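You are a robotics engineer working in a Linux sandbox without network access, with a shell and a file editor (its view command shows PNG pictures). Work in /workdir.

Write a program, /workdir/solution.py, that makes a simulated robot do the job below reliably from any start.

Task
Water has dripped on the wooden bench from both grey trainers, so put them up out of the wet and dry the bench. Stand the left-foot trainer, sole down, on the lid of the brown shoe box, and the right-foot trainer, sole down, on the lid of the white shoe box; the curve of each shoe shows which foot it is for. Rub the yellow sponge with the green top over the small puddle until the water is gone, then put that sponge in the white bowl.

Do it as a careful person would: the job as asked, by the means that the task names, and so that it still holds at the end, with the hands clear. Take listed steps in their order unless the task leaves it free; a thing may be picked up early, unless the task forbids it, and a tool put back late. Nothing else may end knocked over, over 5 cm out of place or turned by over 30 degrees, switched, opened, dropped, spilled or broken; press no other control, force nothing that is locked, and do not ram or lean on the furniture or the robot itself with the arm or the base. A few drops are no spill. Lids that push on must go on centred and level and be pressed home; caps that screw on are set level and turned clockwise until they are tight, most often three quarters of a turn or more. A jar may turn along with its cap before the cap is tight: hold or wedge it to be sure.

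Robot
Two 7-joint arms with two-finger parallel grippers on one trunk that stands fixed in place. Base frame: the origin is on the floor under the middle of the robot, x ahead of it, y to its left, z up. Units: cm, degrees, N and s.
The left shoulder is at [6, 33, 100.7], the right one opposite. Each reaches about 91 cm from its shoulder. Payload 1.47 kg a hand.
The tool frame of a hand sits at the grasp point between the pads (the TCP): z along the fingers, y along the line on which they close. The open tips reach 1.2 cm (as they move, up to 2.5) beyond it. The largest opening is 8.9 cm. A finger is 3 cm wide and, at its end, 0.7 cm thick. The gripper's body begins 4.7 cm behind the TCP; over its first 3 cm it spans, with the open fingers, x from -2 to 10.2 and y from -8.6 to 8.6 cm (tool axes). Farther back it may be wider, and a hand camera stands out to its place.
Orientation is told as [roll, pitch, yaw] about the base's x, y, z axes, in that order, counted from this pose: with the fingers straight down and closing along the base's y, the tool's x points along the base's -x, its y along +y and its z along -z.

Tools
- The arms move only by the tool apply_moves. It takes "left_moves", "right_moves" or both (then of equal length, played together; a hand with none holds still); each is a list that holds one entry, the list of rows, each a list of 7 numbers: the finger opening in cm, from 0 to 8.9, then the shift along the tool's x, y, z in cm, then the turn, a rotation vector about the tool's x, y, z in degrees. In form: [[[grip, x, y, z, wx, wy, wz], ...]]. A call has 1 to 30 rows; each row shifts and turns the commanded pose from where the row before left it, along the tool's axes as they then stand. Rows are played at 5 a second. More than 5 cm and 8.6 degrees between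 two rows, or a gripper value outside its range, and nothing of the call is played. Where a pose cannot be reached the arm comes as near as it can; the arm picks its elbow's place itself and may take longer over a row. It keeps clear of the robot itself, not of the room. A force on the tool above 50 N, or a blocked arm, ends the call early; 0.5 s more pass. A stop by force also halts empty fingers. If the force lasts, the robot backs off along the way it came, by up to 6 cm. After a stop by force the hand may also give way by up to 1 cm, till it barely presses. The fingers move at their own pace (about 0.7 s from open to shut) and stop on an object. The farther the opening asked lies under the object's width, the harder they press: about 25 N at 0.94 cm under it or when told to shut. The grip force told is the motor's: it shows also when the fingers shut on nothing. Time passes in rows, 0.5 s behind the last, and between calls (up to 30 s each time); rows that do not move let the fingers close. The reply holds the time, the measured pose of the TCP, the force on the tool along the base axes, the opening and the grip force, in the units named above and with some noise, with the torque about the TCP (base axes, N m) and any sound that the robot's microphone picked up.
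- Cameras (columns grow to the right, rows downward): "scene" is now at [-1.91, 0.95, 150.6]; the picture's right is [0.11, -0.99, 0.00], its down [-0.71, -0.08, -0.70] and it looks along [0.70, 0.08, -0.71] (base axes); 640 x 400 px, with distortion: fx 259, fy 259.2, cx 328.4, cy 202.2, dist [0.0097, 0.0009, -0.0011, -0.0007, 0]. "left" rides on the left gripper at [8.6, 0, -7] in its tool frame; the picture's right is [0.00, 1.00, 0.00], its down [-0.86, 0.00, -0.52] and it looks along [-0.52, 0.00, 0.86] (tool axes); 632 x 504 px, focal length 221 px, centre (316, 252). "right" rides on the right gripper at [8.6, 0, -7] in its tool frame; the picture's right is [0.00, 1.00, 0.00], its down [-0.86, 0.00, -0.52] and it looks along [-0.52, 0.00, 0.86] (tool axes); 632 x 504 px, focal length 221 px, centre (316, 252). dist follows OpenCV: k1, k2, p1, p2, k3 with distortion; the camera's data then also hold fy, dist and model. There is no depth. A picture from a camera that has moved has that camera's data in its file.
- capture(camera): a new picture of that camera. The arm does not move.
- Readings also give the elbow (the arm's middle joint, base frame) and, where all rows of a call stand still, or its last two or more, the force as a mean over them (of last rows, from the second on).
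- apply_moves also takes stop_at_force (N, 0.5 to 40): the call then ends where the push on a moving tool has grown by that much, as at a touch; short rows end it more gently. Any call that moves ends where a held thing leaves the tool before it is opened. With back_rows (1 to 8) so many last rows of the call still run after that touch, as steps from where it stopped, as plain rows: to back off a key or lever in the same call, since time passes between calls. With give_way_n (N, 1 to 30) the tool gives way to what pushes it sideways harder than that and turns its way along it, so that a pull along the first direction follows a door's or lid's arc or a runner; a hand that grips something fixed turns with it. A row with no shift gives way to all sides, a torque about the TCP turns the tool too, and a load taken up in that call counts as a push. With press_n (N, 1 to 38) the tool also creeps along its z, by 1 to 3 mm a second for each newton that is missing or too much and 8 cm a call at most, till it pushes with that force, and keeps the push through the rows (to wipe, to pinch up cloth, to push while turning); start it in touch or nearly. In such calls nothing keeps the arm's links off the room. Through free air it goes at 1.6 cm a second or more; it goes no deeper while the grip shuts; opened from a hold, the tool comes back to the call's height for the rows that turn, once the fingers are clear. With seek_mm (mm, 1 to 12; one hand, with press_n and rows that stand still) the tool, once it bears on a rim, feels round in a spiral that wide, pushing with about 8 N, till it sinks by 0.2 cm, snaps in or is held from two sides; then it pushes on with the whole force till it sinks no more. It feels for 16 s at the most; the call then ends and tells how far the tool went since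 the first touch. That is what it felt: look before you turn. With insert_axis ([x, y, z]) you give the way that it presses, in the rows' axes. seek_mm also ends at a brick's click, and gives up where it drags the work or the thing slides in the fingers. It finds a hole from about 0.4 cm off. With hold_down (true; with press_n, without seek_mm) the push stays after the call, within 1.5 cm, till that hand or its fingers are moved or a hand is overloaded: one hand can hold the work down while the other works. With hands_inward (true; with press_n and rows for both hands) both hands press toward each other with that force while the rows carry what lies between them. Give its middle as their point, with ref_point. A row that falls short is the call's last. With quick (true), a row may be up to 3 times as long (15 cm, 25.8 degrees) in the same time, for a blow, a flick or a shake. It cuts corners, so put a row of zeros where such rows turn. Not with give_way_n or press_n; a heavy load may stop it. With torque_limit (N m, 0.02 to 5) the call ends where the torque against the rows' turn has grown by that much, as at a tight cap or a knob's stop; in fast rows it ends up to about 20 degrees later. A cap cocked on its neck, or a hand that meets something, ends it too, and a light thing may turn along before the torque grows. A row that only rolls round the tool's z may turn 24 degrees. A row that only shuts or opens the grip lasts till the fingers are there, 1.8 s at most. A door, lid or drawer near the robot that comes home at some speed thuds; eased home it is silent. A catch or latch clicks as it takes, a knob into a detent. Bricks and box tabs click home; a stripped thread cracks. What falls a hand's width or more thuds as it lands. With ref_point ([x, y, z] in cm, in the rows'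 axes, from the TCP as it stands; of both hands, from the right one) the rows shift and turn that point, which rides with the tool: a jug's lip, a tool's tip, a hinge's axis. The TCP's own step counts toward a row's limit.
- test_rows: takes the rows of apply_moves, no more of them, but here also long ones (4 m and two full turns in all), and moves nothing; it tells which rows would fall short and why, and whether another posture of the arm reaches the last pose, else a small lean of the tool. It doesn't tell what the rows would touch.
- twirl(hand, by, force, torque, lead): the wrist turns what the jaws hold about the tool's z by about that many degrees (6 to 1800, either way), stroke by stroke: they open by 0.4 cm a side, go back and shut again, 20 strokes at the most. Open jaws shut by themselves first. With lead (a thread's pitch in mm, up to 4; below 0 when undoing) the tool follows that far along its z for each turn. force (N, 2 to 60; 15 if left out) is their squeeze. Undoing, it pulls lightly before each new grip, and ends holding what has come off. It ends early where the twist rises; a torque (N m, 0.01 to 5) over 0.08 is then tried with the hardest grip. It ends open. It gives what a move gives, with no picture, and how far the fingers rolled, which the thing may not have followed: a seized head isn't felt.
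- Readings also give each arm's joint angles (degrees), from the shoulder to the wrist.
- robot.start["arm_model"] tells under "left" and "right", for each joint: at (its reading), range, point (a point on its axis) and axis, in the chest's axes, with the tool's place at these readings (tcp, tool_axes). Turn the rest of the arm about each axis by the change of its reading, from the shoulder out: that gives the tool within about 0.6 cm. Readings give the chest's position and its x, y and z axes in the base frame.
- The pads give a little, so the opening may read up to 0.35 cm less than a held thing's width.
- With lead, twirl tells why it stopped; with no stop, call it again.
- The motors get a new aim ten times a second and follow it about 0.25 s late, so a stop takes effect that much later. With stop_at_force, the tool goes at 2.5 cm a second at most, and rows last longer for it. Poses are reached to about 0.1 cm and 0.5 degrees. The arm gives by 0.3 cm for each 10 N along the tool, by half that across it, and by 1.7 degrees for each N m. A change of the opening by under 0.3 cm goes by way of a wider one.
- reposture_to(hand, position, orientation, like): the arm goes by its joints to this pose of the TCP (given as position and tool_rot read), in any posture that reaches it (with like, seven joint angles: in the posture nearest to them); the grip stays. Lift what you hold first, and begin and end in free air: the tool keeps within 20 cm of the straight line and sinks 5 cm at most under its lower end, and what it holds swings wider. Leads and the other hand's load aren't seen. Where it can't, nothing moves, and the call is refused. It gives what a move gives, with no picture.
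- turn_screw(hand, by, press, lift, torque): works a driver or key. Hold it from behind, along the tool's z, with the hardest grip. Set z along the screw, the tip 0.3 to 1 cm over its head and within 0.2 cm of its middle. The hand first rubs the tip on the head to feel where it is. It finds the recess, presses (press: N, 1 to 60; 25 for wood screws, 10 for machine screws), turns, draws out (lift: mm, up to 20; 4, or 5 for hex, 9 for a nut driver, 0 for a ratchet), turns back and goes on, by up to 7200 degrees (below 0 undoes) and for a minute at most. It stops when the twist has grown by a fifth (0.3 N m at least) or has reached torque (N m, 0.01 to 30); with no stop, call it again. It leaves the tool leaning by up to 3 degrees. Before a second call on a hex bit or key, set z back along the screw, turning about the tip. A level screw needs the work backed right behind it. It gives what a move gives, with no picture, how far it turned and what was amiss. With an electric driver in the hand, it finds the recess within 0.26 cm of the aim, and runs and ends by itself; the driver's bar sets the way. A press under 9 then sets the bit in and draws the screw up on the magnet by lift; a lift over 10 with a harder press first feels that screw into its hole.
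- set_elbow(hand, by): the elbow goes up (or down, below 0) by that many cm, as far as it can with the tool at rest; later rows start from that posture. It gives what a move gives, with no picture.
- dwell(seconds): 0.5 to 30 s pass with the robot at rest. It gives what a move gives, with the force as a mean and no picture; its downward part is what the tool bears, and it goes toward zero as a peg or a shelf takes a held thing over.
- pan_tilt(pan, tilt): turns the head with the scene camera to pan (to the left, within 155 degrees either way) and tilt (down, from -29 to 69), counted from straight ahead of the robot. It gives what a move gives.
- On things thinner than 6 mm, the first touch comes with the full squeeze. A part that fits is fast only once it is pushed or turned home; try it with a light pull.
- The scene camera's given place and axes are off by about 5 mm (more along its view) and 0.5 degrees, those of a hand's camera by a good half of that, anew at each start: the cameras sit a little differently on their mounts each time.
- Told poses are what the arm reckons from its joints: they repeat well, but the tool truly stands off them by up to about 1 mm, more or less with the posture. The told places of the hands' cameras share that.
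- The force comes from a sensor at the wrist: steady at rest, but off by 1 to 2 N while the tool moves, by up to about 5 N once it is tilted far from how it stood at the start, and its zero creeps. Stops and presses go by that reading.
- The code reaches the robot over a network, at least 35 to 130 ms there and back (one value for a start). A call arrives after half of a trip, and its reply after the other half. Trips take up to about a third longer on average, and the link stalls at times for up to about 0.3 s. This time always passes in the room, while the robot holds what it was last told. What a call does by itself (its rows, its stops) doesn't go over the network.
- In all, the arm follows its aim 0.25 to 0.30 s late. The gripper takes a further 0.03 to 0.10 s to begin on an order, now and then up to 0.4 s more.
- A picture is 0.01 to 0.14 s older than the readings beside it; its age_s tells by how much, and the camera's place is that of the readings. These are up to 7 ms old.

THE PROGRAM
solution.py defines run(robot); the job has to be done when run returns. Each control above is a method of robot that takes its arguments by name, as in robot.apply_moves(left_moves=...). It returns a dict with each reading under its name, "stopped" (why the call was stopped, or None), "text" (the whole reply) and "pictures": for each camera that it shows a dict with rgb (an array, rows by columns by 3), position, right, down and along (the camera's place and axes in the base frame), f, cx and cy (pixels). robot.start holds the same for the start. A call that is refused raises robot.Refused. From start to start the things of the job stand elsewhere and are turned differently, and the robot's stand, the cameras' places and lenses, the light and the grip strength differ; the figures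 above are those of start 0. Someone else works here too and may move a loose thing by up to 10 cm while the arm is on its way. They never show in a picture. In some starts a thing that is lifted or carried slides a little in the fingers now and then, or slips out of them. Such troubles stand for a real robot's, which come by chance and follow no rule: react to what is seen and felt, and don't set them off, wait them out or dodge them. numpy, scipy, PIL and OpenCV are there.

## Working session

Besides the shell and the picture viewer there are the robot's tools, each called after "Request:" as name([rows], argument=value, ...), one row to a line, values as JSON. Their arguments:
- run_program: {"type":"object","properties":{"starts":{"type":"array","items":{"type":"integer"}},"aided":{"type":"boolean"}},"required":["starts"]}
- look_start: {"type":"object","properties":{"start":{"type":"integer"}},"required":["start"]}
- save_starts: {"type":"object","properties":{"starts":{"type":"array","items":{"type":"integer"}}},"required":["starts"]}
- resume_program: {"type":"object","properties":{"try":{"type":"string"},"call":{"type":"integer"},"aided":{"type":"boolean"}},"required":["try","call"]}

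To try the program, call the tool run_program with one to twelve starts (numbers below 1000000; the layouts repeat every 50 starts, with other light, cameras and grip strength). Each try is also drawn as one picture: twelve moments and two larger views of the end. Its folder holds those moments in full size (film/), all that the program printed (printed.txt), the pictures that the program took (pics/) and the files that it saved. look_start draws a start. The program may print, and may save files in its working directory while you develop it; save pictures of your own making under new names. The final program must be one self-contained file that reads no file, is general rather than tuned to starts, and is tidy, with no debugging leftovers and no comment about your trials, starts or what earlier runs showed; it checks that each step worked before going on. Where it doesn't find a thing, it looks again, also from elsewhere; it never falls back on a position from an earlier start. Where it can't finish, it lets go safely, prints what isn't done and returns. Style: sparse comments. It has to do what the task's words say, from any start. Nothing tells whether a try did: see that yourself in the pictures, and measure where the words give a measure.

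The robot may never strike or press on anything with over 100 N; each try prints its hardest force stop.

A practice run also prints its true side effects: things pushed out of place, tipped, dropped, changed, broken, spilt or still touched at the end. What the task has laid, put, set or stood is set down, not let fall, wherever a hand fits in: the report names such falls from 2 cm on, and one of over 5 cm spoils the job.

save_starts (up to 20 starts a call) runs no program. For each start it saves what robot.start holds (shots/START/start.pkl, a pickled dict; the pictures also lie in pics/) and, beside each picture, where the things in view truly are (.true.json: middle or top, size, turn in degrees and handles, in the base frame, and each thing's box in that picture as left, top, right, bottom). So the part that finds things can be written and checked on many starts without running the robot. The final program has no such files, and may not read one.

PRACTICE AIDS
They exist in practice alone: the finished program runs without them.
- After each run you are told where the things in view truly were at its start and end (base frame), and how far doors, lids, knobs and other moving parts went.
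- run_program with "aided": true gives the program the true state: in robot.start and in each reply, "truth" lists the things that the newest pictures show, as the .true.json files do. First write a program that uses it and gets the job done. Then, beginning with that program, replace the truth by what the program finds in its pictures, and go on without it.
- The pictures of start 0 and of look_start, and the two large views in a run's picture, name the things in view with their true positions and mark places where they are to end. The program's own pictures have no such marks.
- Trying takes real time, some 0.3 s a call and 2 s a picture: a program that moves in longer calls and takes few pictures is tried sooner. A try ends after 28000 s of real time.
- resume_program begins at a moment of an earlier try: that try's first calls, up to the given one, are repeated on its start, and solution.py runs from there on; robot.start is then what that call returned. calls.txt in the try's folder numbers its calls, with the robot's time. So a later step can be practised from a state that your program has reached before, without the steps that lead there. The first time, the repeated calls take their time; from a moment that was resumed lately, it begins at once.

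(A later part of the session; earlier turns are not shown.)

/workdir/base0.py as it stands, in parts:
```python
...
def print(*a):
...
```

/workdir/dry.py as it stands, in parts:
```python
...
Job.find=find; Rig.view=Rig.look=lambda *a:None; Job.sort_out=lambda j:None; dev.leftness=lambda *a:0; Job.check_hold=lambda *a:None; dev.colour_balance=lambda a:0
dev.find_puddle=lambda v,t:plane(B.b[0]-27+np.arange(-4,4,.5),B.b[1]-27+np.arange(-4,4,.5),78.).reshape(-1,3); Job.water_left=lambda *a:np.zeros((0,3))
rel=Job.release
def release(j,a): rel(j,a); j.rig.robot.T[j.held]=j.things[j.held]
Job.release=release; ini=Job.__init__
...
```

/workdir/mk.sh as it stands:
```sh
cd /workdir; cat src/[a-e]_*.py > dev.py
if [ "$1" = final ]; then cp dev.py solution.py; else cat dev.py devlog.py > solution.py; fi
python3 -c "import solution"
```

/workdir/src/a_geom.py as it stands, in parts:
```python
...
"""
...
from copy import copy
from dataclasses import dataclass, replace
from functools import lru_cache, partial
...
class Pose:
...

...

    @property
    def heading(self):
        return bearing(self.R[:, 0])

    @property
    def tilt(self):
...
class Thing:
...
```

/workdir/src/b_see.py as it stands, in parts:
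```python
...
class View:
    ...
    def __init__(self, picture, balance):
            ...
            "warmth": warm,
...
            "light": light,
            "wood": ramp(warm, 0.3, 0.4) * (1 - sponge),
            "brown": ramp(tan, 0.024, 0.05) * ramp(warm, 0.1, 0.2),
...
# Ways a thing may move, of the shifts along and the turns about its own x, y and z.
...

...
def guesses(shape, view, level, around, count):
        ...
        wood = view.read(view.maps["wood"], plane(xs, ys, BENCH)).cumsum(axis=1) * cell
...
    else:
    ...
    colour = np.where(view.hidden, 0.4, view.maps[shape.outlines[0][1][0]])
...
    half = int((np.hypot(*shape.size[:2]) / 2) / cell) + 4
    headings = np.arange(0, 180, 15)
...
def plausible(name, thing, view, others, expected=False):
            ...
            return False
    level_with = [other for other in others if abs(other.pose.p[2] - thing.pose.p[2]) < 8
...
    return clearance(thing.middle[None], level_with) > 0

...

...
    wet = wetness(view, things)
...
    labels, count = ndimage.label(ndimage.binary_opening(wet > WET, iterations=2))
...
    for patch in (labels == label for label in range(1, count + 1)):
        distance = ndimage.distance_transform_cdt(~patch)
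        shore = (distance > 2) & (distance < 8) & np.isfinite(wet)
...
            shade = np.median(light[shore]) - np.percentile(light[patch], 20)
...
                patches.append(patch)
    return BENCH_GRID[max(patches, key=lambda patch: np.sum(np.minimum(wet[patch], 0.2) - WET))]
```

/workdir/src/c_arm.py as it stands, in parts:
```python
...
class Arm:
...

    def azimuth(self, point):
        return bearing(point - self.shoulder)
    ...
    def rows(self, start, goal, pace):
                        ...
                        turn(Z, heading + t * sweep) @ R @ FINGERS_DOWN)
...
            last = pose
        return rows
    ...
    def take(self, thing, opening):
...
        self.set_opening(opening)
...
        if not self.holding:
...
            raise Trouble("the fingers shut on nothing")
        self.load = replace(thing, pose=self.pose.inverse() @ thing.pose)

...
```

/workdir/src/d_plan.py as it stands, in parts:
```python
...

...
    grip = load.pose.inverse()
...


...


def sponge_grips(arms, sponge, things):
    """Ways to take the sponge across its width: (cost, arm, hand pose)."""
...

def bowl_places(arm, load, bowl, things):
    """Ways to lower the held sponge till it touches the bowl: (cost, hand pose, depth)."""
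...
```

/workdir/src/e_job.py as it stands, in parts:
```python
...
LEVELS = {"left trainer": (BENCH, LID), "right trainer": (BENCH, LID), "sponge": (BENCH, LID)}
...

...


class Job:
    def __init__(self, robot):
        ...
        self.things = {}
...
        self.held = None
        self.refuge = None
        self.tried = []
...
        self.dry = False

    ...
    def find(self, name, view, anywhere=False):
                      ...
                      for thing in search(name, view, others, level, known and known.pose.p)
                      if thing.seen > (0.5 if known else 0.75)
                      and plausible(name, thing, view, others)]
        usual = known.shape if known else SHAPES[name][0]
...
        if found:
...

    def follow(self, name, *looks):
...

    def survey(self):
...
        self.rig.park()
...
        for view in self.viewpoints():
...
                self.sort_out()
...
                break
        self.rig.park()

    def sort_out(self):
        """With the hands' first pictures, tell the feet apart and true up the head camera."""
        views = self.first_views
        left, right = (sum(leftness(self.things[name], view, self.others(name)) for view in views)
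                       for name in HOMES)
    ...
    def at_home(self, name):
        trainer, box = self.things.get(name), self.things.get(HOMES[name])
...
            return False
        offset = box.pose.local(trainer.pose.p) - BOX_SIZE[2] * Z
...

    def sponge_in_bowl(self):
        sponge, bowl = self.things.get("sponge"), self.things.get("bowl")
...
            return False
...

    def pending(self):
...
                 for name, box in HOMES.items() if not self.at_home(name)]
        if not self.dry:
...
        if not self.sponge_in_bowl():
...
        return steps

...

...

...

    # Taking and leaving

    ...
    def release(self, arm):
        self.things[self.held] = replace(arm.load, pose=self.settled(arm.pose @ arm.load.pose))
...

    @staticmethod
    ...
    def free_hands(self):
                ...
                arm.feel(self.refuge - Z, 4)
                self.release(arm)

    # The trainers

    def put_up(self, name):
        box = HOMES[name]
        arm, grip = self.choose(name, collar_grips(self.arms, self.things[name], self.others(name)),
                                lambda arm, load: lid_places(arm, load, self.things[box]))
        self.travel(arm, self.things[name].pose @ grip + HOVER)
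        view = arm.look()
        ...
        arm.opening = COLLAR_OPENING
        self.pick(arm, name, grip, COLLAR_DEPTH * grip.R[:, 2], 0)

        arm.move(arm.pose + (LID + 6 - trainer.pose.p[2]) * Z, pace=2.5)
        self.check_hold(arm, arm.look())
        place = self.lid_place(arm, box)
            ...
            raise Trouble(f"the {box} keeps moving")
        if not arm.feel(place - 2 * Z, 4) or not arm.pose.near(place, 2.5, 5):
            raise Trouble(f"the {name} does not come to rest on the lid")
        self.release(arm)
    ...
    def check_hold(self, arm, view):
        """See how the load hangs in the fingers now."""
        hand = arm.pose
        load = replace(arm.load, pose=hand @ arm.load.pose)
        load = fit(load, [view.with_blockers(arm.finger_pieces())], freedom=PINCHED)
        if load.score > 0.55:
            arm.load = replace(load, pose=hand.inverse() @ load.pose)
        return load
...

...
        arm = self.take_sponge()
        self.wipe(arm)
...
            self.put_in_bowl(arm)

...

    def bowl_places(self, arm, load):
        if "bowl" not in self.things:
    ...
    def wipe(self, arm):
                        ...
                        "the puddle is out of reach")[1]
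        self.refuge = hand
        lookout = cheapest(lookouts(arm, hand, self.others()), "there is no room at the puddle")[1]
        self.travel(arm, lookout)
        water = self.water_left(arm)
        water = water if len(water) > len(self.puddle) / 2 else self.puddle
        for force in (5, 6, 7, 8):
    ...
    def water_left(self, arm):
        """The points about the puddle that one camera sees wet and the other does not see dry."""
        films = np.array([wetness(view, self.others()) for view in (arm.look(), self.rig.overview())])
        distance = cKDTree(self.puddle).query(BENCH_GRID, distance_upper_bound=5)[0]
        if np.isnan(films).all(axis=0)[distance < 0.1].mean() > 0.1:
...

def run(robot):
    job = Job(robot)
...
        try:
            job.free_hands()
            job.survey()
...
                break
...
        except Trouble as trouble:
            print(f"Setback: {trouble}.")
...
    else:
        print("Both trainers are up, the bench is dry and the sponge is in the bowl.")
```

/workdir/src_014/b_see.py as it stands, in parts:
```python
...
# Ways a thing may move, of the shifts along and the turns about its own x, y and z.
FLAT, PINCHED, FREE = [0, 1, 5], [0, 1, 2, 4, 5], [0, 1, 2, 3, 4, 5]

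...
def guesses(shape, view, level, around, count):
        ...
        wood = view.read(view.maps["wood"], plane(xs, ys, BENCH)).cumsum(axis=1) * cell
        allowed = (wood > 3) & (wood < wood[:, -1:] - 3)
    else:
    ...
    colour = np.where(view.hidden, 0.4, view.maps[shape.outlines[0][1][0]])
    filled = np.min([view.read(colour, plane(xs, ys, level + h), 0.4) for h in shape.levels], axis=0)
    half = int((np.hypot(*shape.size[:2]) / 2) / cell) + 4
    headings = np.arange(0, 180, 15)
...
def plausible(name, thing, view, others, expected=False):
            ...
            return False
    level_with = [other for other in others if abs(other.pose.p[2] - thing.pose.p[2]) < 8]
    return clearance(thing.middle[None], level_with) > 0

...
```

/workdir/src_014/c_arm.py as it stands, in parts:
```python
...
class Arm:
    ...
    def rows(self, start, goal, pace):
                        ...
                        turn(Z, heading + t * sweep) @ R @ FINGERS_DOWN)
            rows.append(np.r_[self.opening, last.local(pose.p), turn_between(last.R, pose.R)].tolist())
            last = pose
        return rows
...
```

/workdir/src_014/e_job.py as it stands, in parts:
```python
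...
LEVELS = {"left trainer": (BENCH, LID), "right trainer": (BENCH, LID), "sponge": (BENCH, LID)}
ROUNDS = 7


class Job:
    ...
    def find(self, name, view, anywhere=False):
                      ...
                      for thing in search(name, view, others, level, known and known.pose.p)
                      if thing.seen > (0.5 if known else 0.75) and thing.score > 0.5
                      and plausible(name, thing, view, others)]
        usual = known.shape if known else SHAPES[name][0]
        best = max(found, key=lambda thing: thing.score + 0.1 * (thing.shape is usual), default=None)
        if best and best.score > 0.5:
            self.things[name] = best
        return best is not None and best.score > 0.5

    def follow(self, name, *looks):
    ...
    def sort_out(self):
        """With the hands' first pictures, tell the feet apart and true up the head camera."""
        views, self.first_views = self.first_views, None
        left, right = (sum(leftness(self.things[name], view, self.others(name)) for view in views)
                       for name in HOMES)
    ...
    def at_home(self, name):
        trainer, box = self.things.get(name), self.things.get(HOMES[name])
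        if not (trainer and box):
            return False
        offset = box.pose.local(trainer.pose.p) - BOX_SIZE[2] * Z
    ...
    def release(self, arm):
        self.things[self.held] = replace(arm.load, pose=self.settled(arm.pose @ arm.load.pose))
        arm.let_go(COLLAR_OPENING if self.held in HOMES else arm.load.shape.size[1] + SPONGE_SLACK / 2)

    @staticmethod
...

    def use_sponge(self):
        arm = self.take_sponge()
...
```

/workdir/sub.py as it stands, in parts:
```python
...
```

```bash
cd /workdir && cp -r src src_014 && python3 - <<'E'
from sub import *
sub('a',("from copy import copy\n","from collections import Counter, namedtuple\nfrom copy import copy\n"))
sub('b',
 ('''            "light": light,\n''','''            "redness": red,\n            "light": light,\n'''),
 ("FLAT, PINCHED, FREE = [0, 1, 5], [0, 1, 2, 4, 5], [0, 1, 2, 3, 4, 5]","FLAT, PINCHED = [0, 1, 5], [0, 1, 2, 4, 5]"),
 ("allowed = (wood > 3) & (wood < wood[:, -1:] - 3)","allowed = (wood > 5) & (wood < wood[:, -1:] - 5)"),
 ('''    level_with = [other for other in others if abs(other.pose.p[2] - thing.pose.p[2]) < 8]\n''',
  '''    level_with = [other for other in others if abs(other.pose.p[2] - thing.pose.p[2]) < 8
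                  and other.shape not in SHAPES["sponge"]]\n'''),
 ('''    filled = np.min([view.read(colour, plane(xs, ys, level + h), 0.4) for h in shape.levels], axis=0)\n''',
  '''    filled = np.min([view.read(colour, plane(xs, ys, level + height), 0.4)
                     for height in shape.levels], axis=0)\n'''))
between('b','def find_puddle',None,'''def find_puddle(view, things, around):
    """The points of the clearest grey film near a point that the wood shows through."""
    wet = wetness(view, things)
    warmth, redness, light = (view.read(view.maps[name], BENCH_GRID)
                              for name in ("warmth", "redness", "light"))
    labels, count = ndimage.label(ndimage.binary_opening(wet > WET, iterations=2))
    patches = [np.zeros_like(labels, bool)]
    for patch in (labels == label for label in range(1, count + 1)):
        distance = ndimage.distance_transform_cdt(~patch)
        shore = (distance > 2) & (distance < 8) & np.isfinite(wet)
        near = np.linalg.norm(BENCH_GRID[patch].mean(axis=0) - around) < 35
        if near and 40 < patch.sum() < 700 and shore.sum() > 60:
            shade = np.median(light[shore]) - np.percentile(light[patch], 20)
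            clear = np.percentile(warmth[patch], 70) > 0.18 and abs(np.median(redness[patch])) < 0.08
            if clear and np.mean(warmth[shore] > 0.25) > 0.97 and -0.12 < shade < 0.25:
                patches.append(patch)
    return BENCH_GRID[max(patches, key=lambda patch: np.sum(np.minimum(wet[patch], 0.2) - WET))]

''')
sub('c',
 ('''            rows.append(np.r_[self.opening, last.local(pose.p), turn_between(last.R, pose.R)].tolist())\n''',
  '''            row = np.r_[self.opening, last.local(pose.p), turn_between(last.R, pose.R)]
            rows.append(row.tolist())\n'''),
 ('''    def azimuth(self, point):''','''    @property
    def weight(self):
        return -self.reading("ft_force")[2]

    def azimuth(self, point):'''),
 ('''        self.set_opening(opening)
        if not self.holding:
            raise Trouble("the fingers shut on nothing")
''','''        before = self.opening
        self.set_opening(opening)
        for _ in range(2):
            if self.reading("finger_force") < 3:
                self.rig.play({self: [self.still()] * 5})
        if not self.holding:
            self.set_opening(before)
            raise Trouble("the fingers shut on nothing")
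'''))
sub('d',('''def sponge_grips(''','''def hanging(load):
    """A pinched trainer rolls until the side of its collar lies flat between the pads."""
    grip = load.pose.inverse()
    wall = np.sign(grip.p[1])
    roll = turn(X, wall * (7.5 if wall == load.shape.outer else 3.5))
    return replace(load, pose=Pose(grip.p, roll @ grip.R).inverse())


def out_of_collar(arm, hand, trainer, back):
    """Poses that set the open fingers upright, back from the tongue, and then draw them out."""
    hand = trainer.pose.inverse() @ hand
    slant = np.degrees(np.arcsin(hand.R[0, 2]))
    upright = trainer.pose @ Pose(hand.p + [-back, 0, 1.2], turn(Y, slant - 10) @ hand.R)
    upright = arm.leaned(upright)
    return upright, arm.leaned(upright - COLLAR_DEPTH * upright.R[:, 2])


def sponge_grips('''))
sub('e',("ROUNDS = 7\n",'''ATTEMPTS, ROUNDS = 5, 24

Step = namedtuple("Step", "flaw needs action")
'''),
 ('''        self.held = None
        self.refuge = None
        self.tried = []
        self.puddle = None
''','''        self.unseen = set()
        self.held = None
        self.refuge = None
        self.tried = []
        self.attempts = Counter()
        self.drip_zone = None
        self.puddle = np.zeros((0, 3))
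'''),
 ('''        best = max(found, key=lambda thing: thing.score + 0.1 * (thing.shape is usual), default=None)
        if best and best.score > 0.5:
            self.things[name] = best
        return best is not None and best.score > 0.5
''','''        found = [thing for thing in found if thing.score > (0.5 if known else 0.6)]
        if found:
            self.things[name] = max(found, key=lambda t: t.score + 0.1 * (t.shape is usual))
        return bool(found)
'''),
 ('''                      if thing.seen > (0.5 if known else 0.75) and thing.score > 0.5
''','''                      if thing.seen > (0.5 if known else 0.75)
'''),
 ('''        if not (trainer and box):
''','''        if not (trainer and box) or name in self.unseen:
'''),
 ('''        arm.let_go(COLLAR_OPENING if self.held in HOMES else arm.load.shape.size[1] + SPONGE_SLACK / 2)
''','''        width = arm.load.shape.size[1]
        arm.let_go(COLLAR_OPENING if self.held in HOMES else width + SPONGE_SLACK / 2)
'''))
between('e','    def survey(','    def sort_out(','''    def survey(self):
        """Look over the bench, from more places until all that the next step needs is seen."""
        self.rig.park()
        self.unseen = set(SHAPES)
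        for view in self.viewpoints():
            for name in [name for name in SHAPES if name in self.unseen]:
                if (name in self.things and self.find(name, view)
                        or self.find(name, view, anywhere=True)):
                    self.unseen.remove(name)
            if self.drip_zone is None and all(name in self.things for name in HOMES):
                self.sort_out()
                self.drip_zone = np.mean([self.things[name].pose.p for name in HOMES], axis=0)
            elif self.drip_zone is not None and not self.dry:
                puddle = find_puddle(view, self.others(), self.drip_zone)
                self.puddle = max(self.puddle, puddle, key=len)
            step = self.next_step()
            if not (step and self.lacking(step)):
                break
        self.rig.park()

''')
sub('e',('''        views, self.first_views = self.first_views, None
''','''        views = self.first_views
'''))
between('e','    def sponge_in_bowl(','    # Taking and leaving','''    def sponge_in_bowl(self):
        sponge, bowl = self.things.get("sponge"), self.things.get("bowl")
        if not (sponge and bowl) or "sponge" in self.unseen:
            return False
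        return np.linalg.norm(sponge.middle - bowl.middle) < 5.5

    def pending(self):
        steps = [Step(f"the {name} is not on the {box}", {name, box}, partial(self.put_up, name))
                 for name, box in HOMES.items() if not self.at_home(name)]
        if not self.dry:
            steps.append(Step("the puddle is not wiped up", {"sponge", "puddle"}, self.dry_bench))
        if not self.sponge_in_bowl():
            steps.append(Step("the sponge is not in the bowl", {"sponge", "bowl"}, self.put_away))
        return steps

    def next_step(self):
        return next((step for step in self.pending() if self.attempts[step.flaw] < ATTEMPTS), None)

    def lacking(self, step):
        return sorted(step.needs & (self.unseen if len(self.puddle) else self.unseen | {"puddle"}))

    def attempt(self, step):
        self.attempts[step.flaw] += 1
        if self.lacking(step):
            self.attempts[step.flaw] += 2
            raise Trouble(f"the {self.lacking(step)[0]} is not to be seen")
        step.action()

''')
between('e','    def use_sponge(','    def bowl_places(','''    def dry_bench(self):
        arm = self.take_sponge()
        self.wipe(arm)
        # Otherwise the sponge is set down in the open, to be gripped for a longer reach.
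        if any(place[0] <= 3.5 for place in self.bowl_places(arm, arm.load)):
            self.put_in_bowl(arm)

    def put_away(self):
        self.put_in_bowl(self.take_sponge())

''')
between('e','def run(robot):',None,'''def run(robot):
    job = Job(robot)
    for _ in range(ROUNDS):
        try:
            job.free_hands()
            job.survey()
            step = job.next_step()
            if step is None:
                break
            job.attempt(step)
        except Trouble as trouble:
            print(f"Setback: {trouble}.")
    if job.pending():
        print("Not done: " + "; ".join(step.flaw for step in job.pending()) + ".")
    else:
        print("Both trainers are up, the bench is dry and the sponge is in the bowl.")
''')
E
grep -h "find sponge" runs/014*/log.txt | tail -30 | cut -c1-90; for r in 103 108 111; do tail -9 runs/014_start$r/log.txt | cut -c1-90; done
```

```text
    find sponge  (60.1 -11.5 78.0 h36 t0) s0.86 v1.00 d0.1
    find sponge  (79.9 -0.8 79.6 h19 t0) s0.00 v0.00 d1.6
    find sponge  (79.9 -0.8 79.6 h19 t0) s0.00 v0.00 d0.0
    find sponge ANY (66.2 4.7 78.0 h175 t0) s0.93 v1.00
    find sponge  (66.8 6.1 78.0 h175 t0) s0.96 v1.00 d0.1
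    find sponge  (66.8 6.0 78.0 h175 t0) s0.97 v1.00 d0.1
    find sponge  (66.3 5.7 78.0 h174 t0) s0.85 v1.00 d0.6
    find sponge  (66.3 5.7 78.0 h174 t0) s0.64 v1.00 d0.0
    find sponge  (84.4 4.0 79.6 h15 t0) s0.00 v0.00 d1.6
    find sponge  (84.4 4.0 79.6 h15 t0) s0.00 v0.00 d0.0
    find sponge ANY (67.8 -1.2 78.0 h24 t0) s0.90 v1.00
    find sponge  (67.2 -0.7 78.0 h24 t0) s0.95 v1.00 d0.1
    find sponge  (67.1 -0.7 78.0 h23 t0) s0.95 v1.00 d0.1
    find sponge  (66.7 -1.3 78.0 h27 t0) s1.01 v1.00 d0.7
    find sponge  (66.7 -1.2 78.0 h28 t0) s1.00 v1.00 d0.0
    find sponge  (63.3 -3.0 78.0 h24 t0) s0.91 v1.00 d3.8
    find sponge  (63.0 -3.5 78.0 h28 t0) s1.00 v1.00 d0.6
    find sponge  (63.0 -3.5 78.0 h28 t0) s1.01 v1.00 d0.0
    find sponge  (85.4 -6.2 79.6 h16 t0) s0.00 v0.00 d1.6
    find sponge  (85.4 -6.2 79.6 h16 t0) s0.00 v0.00 d0.0
    find sponge ANY (62.4 -14.4 78.0 h66 t0) s0.98 v1.00
    find sponge  (61.2 -13.5 78.0 h65 t0) s1.01 v1.00 d0.0
    find sponge  (61.2 -13.5 78.0 h66 t0) s1.01 v1.00 d0.1
    find sponge  (61.1 -13.1 78.0 h66 t0) s0.99 v1.00 d0.4
    find sponge  (61.1 -13.2 78.0 h66 t0) s0.95 v0.44 d0.1
    find sponge  (57.2 -13.1 78.0 h67 t0) s0.99 v1.00 d3.8
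    find sponge  (57.0 -13.2 78.0 h66 t0) s0.97 v1.00 d0.3
    find sponge  (57.0 -13.2 78.0 h66 t0) s0.92 v1.00 d0.0
    find sponge  (79.8 -0.8 79.6 h19 t0) s0.00 v0.00 d1.6
    find sponge  (79.8 -0.8 79.6 h19 t0) s0.00 v0.00 d0.0
#65 136.5s apply_moves right n19 (29.2 -56.2 120.0 h-75 t0) F[0.2, 0.2, 0.1] o8.88/0.0  ri
#66 136.5s scene 
    find brown box  (77.1 21.1 78.0 h92 t0) s0.89 v0.59 d0.1
    find white box  (77.7 -32.9 78.0 h90 t0) s1.00 v0.60 d0.2
    find bowl  MISS
    find bowl ANY MISS
    find sponge  (80.0 -6.0 79.6 h17 t0) s0.00 v0.00 d0.0
    find left trainer  (77.1 20.4 90.0 h-83 t0) s0.78 v1.00 d0.0
    find right trainer  (76.9 -32.1 90.0 h74 t0) s0.73 v1.00 d0.0
#66 137.1s apply_moves left n19 (29.2 56.1 120.0 h75 t0) F[0.0, 0.1, 0.0] o8.87/0.1  left 
#67 137.1s scene 
    find brown box  (62.1 30.8 78.0 h91 t0) s0.91 v0.65 d0.0
    find white box  (61.9 -23.0 78.0 h90 t0) s0.98 v0.65 d0.0
    find bowl  MISS
    find bowl ANY MISS
    find sponge  (88.2 3.5 79.6 h19 t0) s0.00 v0.00 d0.0
    find left trainer  (61.2 29.1 90.0 h-85 t0) s0.81 v1.00 d0.0
    find right trainer  (62.7 -23.0 90.0 h85 t0) s0.61 v1.00 d0.1
#72 144.2s apply_moves left n20 (28.8 55.8 120.0 h75 t0) F[0.0, 0.3, 0.0] o8.85/0.1  left 
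#73 144.2s scene 
    find brown box  (77.1 26.6 78.0 h91 t0) s0.79 v0.65 d0.0
    find white box  (76.9 -27.9 78.0 h89 t0) s1.00 v0.67 d0.1
    find bowl  MISS
    find bowl ANY MISS
    find sponge  (79.9 -1.0 79.6 h20 t0) s0.00 v0.00 d0.0
    find left trainer  (76.3 27.5 90.0 h-84 t0) s0.88 v1.00 d0.0
    find right trainer  (74.9 -28.2 90.0 h89 t0) s0.78 v1.00 d0.0
```

```bash
cd /workdir && python3 - <<'E'
import pickle,glob,numpy as np
A=[]
for f in sorted(glob.glob('runs/01[234]*/rec.pkl')):
    st,rec=pickle.load(open(f,'rb')); tare={}
    for i,(c,k,r) in enumerate(rec):
        for s in('left','right'):
            if s+'_moves' in k and 'stop_at_force' in k:
                if r[s+'_opening']>4.9 and r[s+'_opening']<5.1 and r[s+'_position'][2]<87: tare[s]=rec[i-2][2][s+'_ft_force'][2]
                if r[s+'_position'][2]>93 and r[s+'_opening']<2: A.append((rec[i-2][2][s+'_ft_force'][2]-tare[s],rec[i+2][2][s+'_ft_force'][2]-tare[s]))
A=np.array(A); print(np.sort(A[:,0]).round(1)[[0,1,2,-3,-2,-1]],np.sort(A[:,1]).round(1)[[0,1,2,3,-2,-1]])
E
```

```text
[-4.6 -4.6 -4.2 -1.1 -0.3  1.2] [-3.2 -2.2 -2.1 -1.7  1.9  3.7]
```

```bash
cd /workdir && python3 - <<'E'
import pickle,glob,numpy as np
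for f in sorted(glob.glob('runs/01[234]*/rec.pkl')):
    st,rec=pickle.load(open(f,'rb')); tare={}
    for i,(c,k,r) in enumerate(rec):
        for s in('left','right'):
            if s+'_moves' in k and 'stop_at_force' in k:
                F=lambda j:rec[j][2][s+'_ft_force'][2]
                if r[s+'_opening']>4.9 and r[s+'_opening']<5.1 and r[s+'_position'][2]<87: tare[s]=(F(i-4),F(i-2),F(i))
                if r[s+'_position'][2]>93 and r[s+'_opening']<2:
                    a,b=F(i-2)-tare[s][1],F(i+2)-tare[s][1]
                    if a>-1.8 or a<-4 or abs(b)>1.2: print(f[5:-8],i+1,s,tare[s],'laden',F(i-4),F(i-2),'touch',F(i),'open',F(i+1),'out',F(i+2))
E
```

```text
013_start53 18 left (0.2, 0.7, 0.5) laden -3.9 -3.4 touch -3.0 open -0.4 out -1.0
013_start59 17 left (-0.1, -0.2, -0.3) laden -1.8 -1.6 touch -0.7 open 0.9 out 0.6
013_start63 17 left (-0.9, -1.0, -0.9) laden -1.4 -1.3 touch -0.2 open 1.6 out 0.9
013_start63 35 right (-1.1, -1.0, -1.0) laden -2.3 -2.1 touch -1.6 open 0.3 out 0.1
013_start64 17 left (0.8, 1.1, 0.8) laden -2.7 -3.1 touch -1.8 open -0.2 out -0.2
014_start102 35 right (0.8, 0.8, 0.8) laden -4.1 -3.8 touch -3.2 open -0.8 out -1.3
014_start110 35 right (-2.1, -2.2, -2.0) laden -1.0 -1.0 touch -0.6 open 1.5 out 1.5
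014_start115 35 right (1.2, 1.2, 1.0) laden -3.2 -3.4 touch -1.4 open -1.0 out -1.0
014_start117 35 right (0.1, 0.1, 0.3) laden -2.8 -3.2 touch -1.1 open -0.3 out -3.1
```

```bash
cd /workdir && python3 - <<'E'
from sub import *
sub('d',('''    return upright, arm.leaned(upright - COLLAR_DEPTH * upright.R[:, 2])
''','''    out = arm.leaned(upright - 7 * upright.R[:, 2])
    return upright, out, arm.leaned(Pose(out.p, hand.R))
'''),
('''    hand = trainer.pose.inverse() @ hand
    slant = np.degrees(np.arcsin(hand.R[0, 2]))
    upright = trainer.pose @ Pose(hand.p + [-back, 0, 1.2], turn(Y, slant - 10) @ hand.R)
    upright = arm.leaned(upright)
''','''    grip = trainer.pose.inverse() @ hand
    straighten = turn(Y, np.degrees(np.arcsin(grip.R[0, 2])) - 10)
    upright = arm.leaned(trainer.pose @ Pose(grip.p + [-back, 0, 1.2], straighten @ grip.R))
'''))
between('e','    def release(','    # The trainers','''    def release(self, arm, laden=0.0):
        """Let go, and feel by the loss of its weight that a trainer stays behind."""
        pose = arm.pose @ arm.load.pose
        pose = standing(*pose.p[:2], LID if pose.p[2] > LID - 3 else BENCH, pose.heading)
        thing = self.things[self.held] = replace(arm.load, pose=pose)
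        if self.held == "sponge":
            arm.let_go(thing.shape.size[1] + SPONGE_SLACK / 2)
            return
        arm.let_go(COLLAR_OPENING)
        hand = arm.pose
        for back in (1.4, 2.4, 0.4):
            arm.move(*out_of_collar(arm, hand, thing, back), pace=2)
            if arm.weight < laden - 1.1:
                return
            arm.feel(hand, 4)
        raise Trouble(f"the {self.held} hangs on a finger")

    def free_hands(self):
        """Set down what a hand still holds: at its refuge or, if that has failed, right here."""
        for arm in self.arms:
            if arm.load:
                refuge, self.refuge = self.refuge, None
                if refuge:
                    self.travel(arm, refuge + 4 * Z)
                laden, lowest = arm.weight, arm.pose.world(arm.load.points())[:, 2].min()
                arm.feel(arm.pose + (BENCH - 1 - lowest) * Z, 4)
                self.release(arm, laden)

''')
sub('e',('''        arm, grip = self.choose(name, collar_grips(self.arms, self.things[name], self.others(name)),
                                lambda arm, load: lid_places(arm, load, self.things[box]))
''','''        arm, grip = self.choose(name, collar_grips(self.arms, self.things[name], self.others(name)),
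                                lambda arm, load: lid_places(arm, hanging(load), self.things[box]))
'''),
('''        self.pick(arm, name, grip, COLLAR_DEPTH * grip.R[:, 2], 0)

''','''        self.pick(arm, name, grip, COLLAR_DEPTH * grip.R[:, 2], 0)
        arm.load = hanging(arm.load)

'''),
('''        if not arm.feel(place - 2 * Z, 4) or not arm.pose.near(place, 2.5, 5):
''','''        laden = arm.weight
        if not arm.feel(place - 2 * Z, 4) or not arm.pose.near(place, 2.5, 5):
'''),
('''        self.release(arm)
        out = arm.leaned(arm.pose - COLLAR_DEPTH * arm.pose.R[:, 2])
        arm.move(out, out + [-9, 0, 7], pace=2)
        self.follow(name, arm.look, self.rig.overview)
''','''        self.release(arm, laden)
'''),
('''        """See how the load hangs in the fingers now."""
        hand = arm.pose
        load = replace(arm.load, pose=hand @ arm.load.pose)
        load = fit(load, [view.with_blockers(arm.finger_pieces())], freedom=PINCHED)
        if load.score > 0.55:
''','''        """See whether the load has slid in the fingers."""
        hand = arm.pose
        expected = replace(arm.load, pose=hand @ arm.load.pose)
        load = fit(expected, [view.with_blockers(arm.finger_pieces())], freedom=PINCHED)
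        if load.score > 0.6 and not load.pose.near(expected.pose, 2, 8):
'''),
('''        self.refuge = hand
        lookout = cheapest(lookouts(arm, hand, self.others()), "there is no room at the puddle")[1]
        self.travel(arm, lookout)
''','''        lookout = cheapest(lookouts(arm, hand, self.others()), "there is no room at the puddle")[1]
        self.travel(arm, lookout)
        self.refuge = hand
'''),
('''        films = np.array([wetness(view, self.others()) for view in (arm.look(), self.rig.overview())])
''','''        views = arm.look(), self.rig.overview()
        films = np.array([wetness(view, self.others()) for view in views])
'''))
s=open('dry.py').read()
s=s.replace("dev.find_puddle=lambda v,t:","dev.find_puddle=lambda v,t,a:").replace("def release(j,a): rel(j,a); j.rig.robot.T[j.held]=j.things[j.held]","def release(j,a,w=0):\n    j.rig.robot.T[j.held]=replace(a.load,pose=a.pose@a.load.pose); rel(j,a,3); j.rig.robot.T[j.held]=j.things[j.held]")
open('dry.py','w').write(s)
E
sh mk.sh && timeout 500 python3 dry.py '[0]' 2>&1 | cut -c1-150 | tail -50
```

```text
0 7  
   r attempt/dry_bench/wipe/travel spare 6.1 room 3.9 load 0.8 -> [ 53. -19.  95.] h33 x1
0 13  
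   r survey/park spare -0.2 room 25.6 load 99.0 -> [ 31. -52. 120.] h-46 x1
   l attempt/dry_bench/take_sponge/draw_out_sponge spare 4.5 room 0.9 load 99.0 -> [ 51. -22.  84.] h-0 x1
0 15  
   r attempt/dry_bench/wipe/travel spare 15.1 room 3.9 load 1.2 -> [ 50. -18.  95.] h36 x1
```

Request:
run_program(starts=[117,106,102,110,150,151,153,155,157,159,163,169], aided=true)

```text
start 117: the program ran to its end; ended at 133 s after 64 calls; force stops 0; side effects: none; picture: runs/015_start117/film.png
truly, at the start (base frame, cm): trainer middle [56.6, 25.2, 83.8], turned -28.0 degrees; box lid middle [82.0, 21.0, 88.2], turned -90.0 degrees; trainer middle [48.5, -43.5, 83.8], turned 159.0 degrees; box lid middle [82.0, -33.0, 88.2], turned -90.0 degrees; sponge middle [66.7, -1.0, 79.6]; serving bowl middle [85.0, -6.0, 82.0], turned -90.0 degrees; shoelace middle [57.4, 26.5, 84.9]
truly, at the end (base frame, cm): trainer middle [81.6, 21.1, 95.7], turned -164.0 degrees; box lid middle [82.0, 21.0, 88.1], turned -90.0 degrees; trainer middle [81.3, -34.0, 96.0], turned -23.0 degrees; box lid middle [82.0, -33.0, 88.2], turned -90.0 degrees; sponge middle [85.4, -6.2, 81.2]; serving bowl middle [85.0, -6.0, 82.0], turned -90.0 degrees
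truly, parts that move: middle drawer of the bench slides from 0 (shut) to 360 (open) mm: 0 at the start, 0 to 0 on the way, 0 at the end; left drawer of the bench slides from 0 (shut) to 360 (open) mm: 0 at the start, 0 to 0 on the way, 0 at the end; spray bottle trigger turns from 0 (shut) to 20 (open) degrees: -0 at the start, -0 to -0 on the way, -0 at the end; right drawer of the bench slides from 0 (shut) to 360 (open) mm: 0 at the start, 0 to 0 on the way, 0 at the end
Both trainers are up, the bench is dry and the sponge is in the bowl.

start 106: the program ran to its end; ended at 248 s after 114 calls; force stops 0; side effects: none; picture: runs/015_start106/film.png
truly, at the start (base frame, cm): trainer middle [32.6, 45.0, 83.8], turned -6.0 degrees; box lid middle [62.0, 31.0, 88.2], turned -90.0 degrees; trainer middle [31.8, -34.2, 83.8], turned 171.0 degrees; box lid middle [62.0, -23.0, 88.2], turned -90.0 degrees; sponge middle [45.5, 6.4, 79.6]; serving bowl middle [83.3, -1.2, 82.0], turned -97.0 degrees; shoelace middle [32.8, 46.6, 84.9]; shoelace middle [31.3, -39.4, 83.9]; shoe box middle [62.0, -23.0, 83.8], turned -90.0 degrees
truly, at the end (base frame, cm): trainer middle [63.1, 30.9, 95.9], turned -178.0 degrees; box lid middle [62.0, 31.0, 88.2], turned -90.0 degrees; trainer middle [62.2, -23.1, 95.7], turned 0.0 degrees; box lid middle [62.0, -23.0, 88.1], turned -90.0 degrees; sponge middle [83.8, -1.4, 81.2]; serving bowl middle [83.3, -1.2, 82.0], turned -97.0 degrees; shoelace middle [61.5, -17.8, 95.2]; shoelace middle [62.3, 29.6, 95.6]; shoe box middle [62.0, 31.0, 83.8], turned -90.0 degrees; shoe box middle [62.0, -23.0, 83.8], turned -90.0 degrees; worn sponge middle [92.5, 27.0, 79.6]; spray bottle middle [90.0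, 40.0, 91.5], turned -20.0 degrees; lid of the brown polish middle [53.0, -53.0, 79.6], turned -80.0 degrees
truly, parts that move: left drawer of the bench slides from 0 (shut) to 360 (open) mm: 0 at the start, 0 to 0 on the way, 0 at the end; middle drawer of the bench slides from 0 (shut) to 360 (open) mm: 0 at the start, 0 to 0 on the way, 0 at the end; spray bottle trigger turns from 0 (shut) to 20 (open) degrees: -0 at the start, -0 to -0 on the way, -0 at the end; right drawer of the bench slides from 0 (shut) to 360 (open) mm: 0 at the start, 0 to 0 on the way, 0 at the end
Setback: the left hand has lost its hold.
Setback: stopped in row 1 (left hand): the held thing left the tool; the commanded pose is now the measured one.
Setback: the right arm falls short.
Setback: the right arm falls short.
Both trainers are up, the bench is dry and the sponge is in the bowl.

start 102: the program ran to its end; ended at 153 s after 66 calls; force stops 0; side effects: none; picture: runs/015_start102/film.png
truly, at the start (base frame, cm): trainer middle [38.8, 36.4, 83.8], turned -9.0 degrees; box lid middle [72.0, 26.0, 88.2], turned -90.0 degrees; trainer middle [43.1, -44.6, 83.8], turned 161.0 degrees; box lid middle [72.0, -28.0, 88.2], turned -90.0 degrees; sponge middle [56.4, -11.8, 79.6]; serving bowl middle [75.0, -1.0, 82.0], turned -90.0 degrees; shoelace middle [39.1, 38.0, 84.9]; shoelace middle [41.7, -49.7, 83.9]
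truly, at the end (base frame, cm): trainer middle [72.2, 26.4, 95.7], turned -178.0 degrees; box lid middle [72.0, 26.0, 88.1], turned -90.0 degrees; trainer middle [71.1, -28.5, 95.7], turned -4.0 degrees; box lid middle [72.0, -28.0, 88.1], turned -90.0 degrees; sponge middle [74.8, -0.7, 81.2]; serving bowl middle [75.0, -1.0, 82.0], turned -90.0 degrees
truly, parts that move: middle drawer of the bench slides from 0 (shut) to 360 (open) mm: 0 at the start, 0 to 0 on the way, 0 at the end; left drawer of the bench slides from 0 (shut) to 360 (open) mm: 0 at the start, 0 to 0 on the way, 0 at the end; spray bottle trigger turns from 0 (shut) to 20 (open) degrees: -0 at the start, -0 to -0 on the way, -0 at the end; right drawer of the bench slides from 0 (shut) to 360 (open) mm: 0 at the start, 0 to 0 on the way, 0 at the end
Both trainers are up, the bench is dry and the sponge is in the bowl.

start 110: the program ran to its end; ended at 143 s after 70 calls; force stops 0; side effects: none; picture: runs/015_start110/film.png
truly, at the start (base frame, cm): trainer middle [32.3, 37.1, 83.8], turned -3.0 degrees; box lid middle [62.0, 31.0, 88.2], turned -90.0 degrees; trainer middle [26.4, -30.4, 83.8], turned 177.0 degrees; box lid middle [62.0, -23.0, 88.2], turned -90.0 degrees; sponge middle [47.0, 9.6, 79.6]; serving bowl middle [87.3, 2.1, 82.0], turned 87.0 degrees; shoelace middle [32.4, 38.8, 84.9]; shoelace middle [26.5, -35.7, 83.8]; shoe box middle [62.0, -23.0, 83.8], turned -90.0 degrees; shoe box middle [62.0, 31.0, 83.8], turned -90.0 degrees
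truly, at the end (base frame, cm): trainer middle [62.3, 31.2, 95.7], turned -179.0 degrees; box lid middle [62.0, 31.0, 88.1], turned -90.0 degrees; trainer middle [62.6, -23.0, 96.0], turned -2.0 degrees; box lid middle [62.0, -23.0, 88.2], turned -90.0 degrees; sponge middle [86.5, 2.3, 81.1]; serving bowl middle [87.3, 2.1, 82.0], turned 87.0 degrees; nail brush middle [35.0, 75.0, 79.7], turned -90.0 degrees
truly, parts that move: middle drawer of the bench slides from 0 (shut) to 360 (open) mm: 0 at the start, 0 to 0 on the way, 0 at the end; left drawer of the bench slides from 0 (shut) to 360 (open) mm: 0 at the start, 0 to 0 on the way, 0 at the end; spray bottle trigger turns from 0 (shut) to 20 (open) degrees: -0 at the start, -0 to -0 on the way, -0 at the end; right drawer of the bench slides from 0 (shut) to 360 (open) mm: 0 at the start, 0 to 0 on the way, 0 at the end
Both trainers are up, the bench is dry and the sponge is in the bowl.

start 150: the program ran to its end; ended at 162 s after 79 calls; force stops 0; side effects: none; picture: runs/015_start150/film.png
truly, at the start (base frame, cm): trainer middle [54.4, 46.4, 83.8], turned -3.0 degrees; box lid middle [82.0, 31.0, 88.2], turned -90.0 degrees; trainer middle [53.7, -34.5, 83.8], turned -166.0 degrees; box lid middle [82.0, -23.0, 88.2], turned -90.0 degrees; sponge middle [70.4, 7.2, 79.6]; serving bowl middle [85.0, 4.0, 82.0], turned -90.0 degrees; shoelace middle [55.3, -39.6, 83.9]
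truly, at the end (base frame, cm): trainer middle [81.9, 31.4, 95.7], turned -159.0 degrees; box lid middle [82.0, 31.0, 88.1], turned -90.0 degrees; trainer middle [81.4, -23.7, 95.9], turned -20.0 degrees; box lid middle [82.0, -23.0, 88.2], turned -90.0 degrees; sponge middle [84.9, 4.2, 81.2]; serving bowl middle [85.0, 4.0, 82.0], turned -90.0 degrees
truly, parts that move: left drawer of the bench slides from 0 (shut) to 360 (open) mm: 0 at the start, 0 to 0 on the way, 0 at the end; middle drawer of the bench slides from 0 (shut) to 360 (open) mm: 0 at the start, 0 to 0 on the way, 0 at the end; spray bottle trigger turns from 0 (shut) to 20 (open) degrees: -0 at the start, -0 to -0 on the way, -0 at the end; right drawer of the bench slides from 0 (shut) to 360 (open) mm: 0 at the start, 0 to 0 on the way, 0 at the end
Both trainers are up, the bench is dry and the sponge is in the bowl.

start 151: the program ran to its end; ended at 157 s after 74 calls; force stops 0; side effects: none; picture: runs/015_start151/film.png
truly, at the start (base frame, cm): trainer middle [51.0, 26.0, 83.8], turned 6.0 degrees; box lid middle [77.0, 21.0, 88.2], turned -90.0 degrees; trainer middle [54.2, -44.8, 83.8], turned -176.0 degrees; box lid middle [77.0, -33.0, 88.2], turned -90.0 degrees; sponge middle [59.7, 2.6, 79.6]; serving bowl middle [80.0, -6.0, 82.0], turned -90.0 degrees; shoelace middle [50.9, 27.7, 84.9]; shoelace middle [54.9, -50.1, 83.9]
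truly, at the end (base frame, cm): trainer middle [76.4, 21.1, 95.7], turned -179.0 degrees; box lid middle [77.0, 21.0, 88.1], turned -90.0 degrees; trainer middle [77.6, -33.7, 95.9], turned -9.0 degrees; box lid middle [77.0, -33.0, 88.2], turned -90.0 degrees; sponge middle [80.1, -6.2, 81.2]; serving bowl middle [80.0, -6.0, 82.0], turned -90.0 degrees
truly, parts that move: middle drawer of the bench slides from 0 (shut) to 360 (open) mm: 0 at the start, 0 to 0 on the way, 0 at the end; left drawer of the bench slides from 0 (shut) to 360 (open) mm: 0 at the start, 0 to 0 on the way, 0 at the end; spray bottle trigger turns from 0 (shut) to 20 (open) degrees: -0 at the start, -0 to -0 on the way, -0 at the end; right drawer of the bench slides from 0 (shut) to 360 (open) mm: 0 at the start, 0 to 0 on the way, 0 at the end
Setback: the left hand has lost its hold.
Both trainers are up, the bench is dry and the sponge is in the bowl.

start 153: the program ran to its end; ended at 140 s after 65 calls; force stops 0; side effects: none; picture: runs/015_start153/film.png
truly, at the start (base frame, cm): trainer middle [47.0, 42.1, 83.8], turned 34.0 degrees; box lid middle [77.0, 21.0, 88.2], turned -90.0 degrees; trainer middle [48.1, -37.8, 83.8], turned -164.0 degrees; box lid middle [77.0, -33.0, 88.2], turned -90.0 degrees; sponge middle [63.1, -3.7, 79.6]; serving bowl middle [80.0, -6.0, 82.0], turned -90.0 degrees
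truly, at the end (base frame, cm): trainer middle [77.4, 19.1, 95.7], turned 180.0 degrees; box lid middle [77.0, 20.9, 88.1], turned -90.0 degrees; trainer middle [77.4, -34.2, 96.0], turned -15.0 degrees; box lid middle [77.0, -33.0, 88.2], turned -90.0 degrees; sponge middle [80.2, -6.1, 81.2]; serving bowl middle [80.0, -6.0, 82.0], turned -90.0 degrees
truly, parts that move: left drawer of the bench slides from 0 (shut) to 360 (open) mm: 0 at the start, 0 to 0 on the way, 0 at the end; middle drawer of the bench slides from 0 (shut) to 360 (open) mm: 0 at the start, 0 to 0 on the way, 0 at the end; spray bottle trigger turns from 0 (shut) to 20 (open) degrees: -0 at the start, -0 to -0 on the way, -0 at the end; right drawer of the bench slides from 0 (shut) to 360 (open) mm: 0 at the start, 0 to 0 on the way, 0 at the end
Both trainers are up, the bench is dry and the sponge is in the bowl.

start 155: the program ran to its end; ended at 164 s after 79 calls; force stops 0; side effects: none; picture: runs/015_start155/film.png
truly, at the start (base frame, cm): trainer middle [56.0, 42.1, 83.8], turned -16.0 degrees; box lid middle [82.0, 26.0, 88.2], turned -90.0 degrees; trainer middle [54.7, -34.1, 83.8], turned 166.0 degrees; box lid middle [82.0, -28.0, 88.2], turned -90.0 degrees; sponge middle [69.9, 2.8, 79.6]; serving bowl middle [85.0, -1.0, 82.0], turned -90.0 degrees
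truly, at the end (base frame, cm): trainer middle [81.9, 26.0, 95.7], turned -163.0 degrees; box lid middle [82.0, 26.0, 88.1], turned -90.0 degrees; trainer middle [80.9, -28.3, 95.8], turned -18.0 degrees; box lid middle [82.0, -28.0, 88.2], turned -90.0 degrees; sponge middle [85.3, -1.2, 81.2]; serving bowl middle [85.0, -1.0, 82.0], turned -90.0 degrees
truly, parts that move: left drawer of the bench slides from 0 (shut) to 360 (open) mm: 0 at the start, 0 to 0 on the way, 0 at the end; middle drawer of the bench slides from 0 (shut) to 360 (open) mm: 0 at the start, 0 to 0 on the way, 0 at the end; spray bottle trigger turns from 0 (shut) to 20 (open) degrees: -0 at the start, -0 to -0 on the way, -0 at the end; right drawer of the bench slides from 0 (shut) to 360 (open) mm: 0 at the start, 0 to 0 on the way, 0 at the end
Both trainers are up, the bench is dry and the sponge is in the bowl.

start 157: the program ran to its end; ended at 156 s after 75 calls; force stops 0; side effects: none; picture: runs/015_start157/film.png
truly, at the start (base frame, cm): trainer middle [57.0, 33.5, 83.8], turned 10.0 degrees; box lid middle [82.0, 26.0, 88.2], turned -90.0 degrees; trainer middle [55.6, -35.3, 83.8], turned -163.0 degrees; box lid middle [82.0, -28.0, 88.2], turned -90.0 degrees; sponge middle [66.3, 9.1, 79.6]; serving bowl middle [85.0, -1.0, 82.0], turned -90.0 degrees; shoelace middle [57.5, -40.3, 83.9]
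truly, at the end (base frame, cm): trainer middle [82.5, 26.1, 95.7], turned -158.0 degrees; box lid middle [81.9, 26.0, 88.1], turned -90.0 degrees; trainer middle [82.7, -28.1, 95.7], turned -20.0 degrees; box lid middle [82.0, -28.0, 88.2], turned -90.0 degrees; sponge middle [85.7, -1.0, 81.1]; serving bowl middle [85.0, -1.0, 82.0], turned -90.0 degrees
truly, parts that move: middle drawer of the bench slides from 0 (shut) to 360 (open) mm: 0 at the start, 0 to 0 on the way, 0 at the end; left drawer of the bench slides from 0 (shut) to 360 (open) mm: 0 at the start, 0 to 0 on the way, 0 at the end; spray bottle trigger turns from 0 (shut) to 20 (open) degrees: -0 at the start, -0 to -0 on the way, -0 at the end; right drawer of the bench slides from 0 (shut) to 360 (open) mm: 0 at the start, 0 to 0 on the way, 0 at the end
Both trainers are up, the bench is dry and the sponge is in the bowl.

start 159: the program ran to its end; ended at 164 s after 74 calls; force stops 0; side effects: none; picture: runs/015_start159/film.png
truly, at the start (base frame, cm): trainer middle [53.9, 33.0, 83.8], turned -8.0 degrees; box lid middle [77.0, 21.0, 88.2], turned -90.0 degrees; trainer middle [47.4, -58.7, 83.8], turned 159.0 degrees; box lid middle [77.0, -33.0, 88.2], turned -90.0 degrees; sponge middle [66.2, -5.7, 79.6]; serving bowl middle [81.9, -6.1, 82.0], turned -3.0 degrees; shoelace middle [54.2, 34.6, 84.9]
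truly, at the end (base frame, cm): trainer middle [76.5, 21.2, 95.7], turned -179.0 degrees; box lid middle [77.0, 21.0, 88.1], turned -90.0 degrees; trainer middle [76.5, -33.2, 95.9], turned -7.0 degrees; box lid middle [77.0, -33.0, 88.2], turned -90.0 degrees; sponge middle [82.3, -6.0, 81.1]; serving bowl middle [81.9, -6.1, 82.0], turned -3.0 degrees
truly, parts that move: left drawer of the bench slides from 0 (shut) to 360 (open) mm: 0 at the start, 0 to 0 on the way, 0 at the end; middle drawer of the bench slides from 0 (shut) to 360 (open) mm: 0 at the start, 0 to 0 on the way, 0 at the end; spray bottle trigger turns from 0 (shut) to 20 (open) degrees: -0 at the start, -0 to -0 on the way, -0 at the end; right drawer of the bench slides from 0 (shut) to 360 (open) mm: 0 at the start, 0 to 0 on the way, 0 at the end
Both trainers are up, the bench is dry and the sponge is in the bowl.

start 163: the program ran to its end; ended at 174 s after 74 calls; force stops 0; side effects: none; picture: runs/015_start163/film.png
truly, at the start (base frame, cm): trainer middle [38.3, 25.5, 83.8], turned 15.0 degrees; box lid middle [72.0, 21.0, 88.2], turned -90.0 degrees; trainer middle [43.8, -47.2, 83.8], turned 164.0 degrees; box lid middle [72.0, -33.0, 88.2], turned -90.0 degrees; sponge middle [56.4, -22.4, 79.6]; serving bowl middle [75.0, -6.0, 82.0], turned -90.0 degrees; shoelace middle [38.0, 27.1, 84.9]; shoelace middle [42.7, -52.4, 83.9]
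truly, at the end (base frame, cm): trainer middle [72.0, 21.5, 95.7], turned -178.0 degrees; box lid middle [72.0, 21.0, 88.1], turned -90.0 degrees; trainer middle [72.0, -33.7, 95.8], turned -2.0 degrees; box lid middle [72.0, -33.0, 88.2], turned -90.0 degrees; sponge middle [75.0, -5.9, 81.2]; serving bowl middle [75.0, -6.0, 82.0], turned -90.0 degrees; nail brush middle [45.0, 65.0, 79.7], turned -90.0 degrees
truly, parts that move: middle drawer of the bench slides from 0 (shut) to 360 (open) mm: 0 at the start, 0 to 0 on the way, 0 at the end; left drawer of the bench slides from 0 (shut) to 360 (open) mm: 0 at the start, 0 to 0 on the way, 0 at the end; spray bottle trigger turns from 0 (shut) to 20 (open) degrees: -0 at the start, -0 to -0 on the way, -0 at the end; right drawer of the bench slides from 0 (shut) to 360 (open) mm: 0 at the start, 0 to 0 on the way, 0 at the end
Both trainers are up, the bench is dry and the sponge is in the bowl.

start 169: the program ran to its end; ended at 213 s after 95 calls; force stops 0; side effects: sponge was let fall 2 cm into its place; picture: runs/015_start169/film.png
truly, at the start (base frame, cm): trainer middle [38.1, 35.4, 83.8], turned 12.0 degrees; box lid middle [67.0, 26.0, 88.2], turned -90.0 degrees; trainer middle [40.0, -33.4, 83.8], turned -168.0 degrees; box lid middle [67.0, -28.0, 88.2], turned -90.0 degrees; sponge middle [68.8, -1.3, 79.6]; serving bowl middle [89.8, -3.5, 82.0], turned -7.0 degrees; shoelace middle [37.8, 37.0, 84.9]; shoelace middle [41.5, -38.4, 83.9]
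truly, at the end (base frame, cm): trainer middle [65.8, 26.5, 95.7], turned -178.0 degrees; box lid middle [67.0, 26.0, 88.1], turned -90.0 degrees; trainer middle [65.9, -27.3, 95.7], turned 1.0 degrees; box lid middle [67.0, -28.0, 88.2], turned -90.0 degrees; sponge middle [87.7, -3.9, 81.7]; serving bowl middle [89.8, -3.5, 82.0], turned -7.0 degrees; nail brush middle [40.0, 70.0, 79.7], turned -90.0 degrees
truly, parts that move: middle drawer of the bench slides from 0 (shut) to 360 (open) mm: 0 at the start, 0 to 0 on the way, 0 at the end; left drawer of the bench slides from 0 (shut) to 360 (open) mm: 0 at the start, 0 to 0 on the way, 0 at the end; spray bottle trigger turns from 0 (shut) to 20 (open) degrees: -0 at the start, -0 to -0 on the way, -0 at the end; right drawer of the bench slides from 0 (shut) to 360 (open) mm: 0 at the start, 0 to 0 on the way, 0 at the end
Setback: the left hand has lost its hold.
Setback: stopped in row 2 (left hand): the held thing left the tool; the commanded pose is now the measured one.
Both trainers are up, the bench is dry and the sponge is in the bowl.
```

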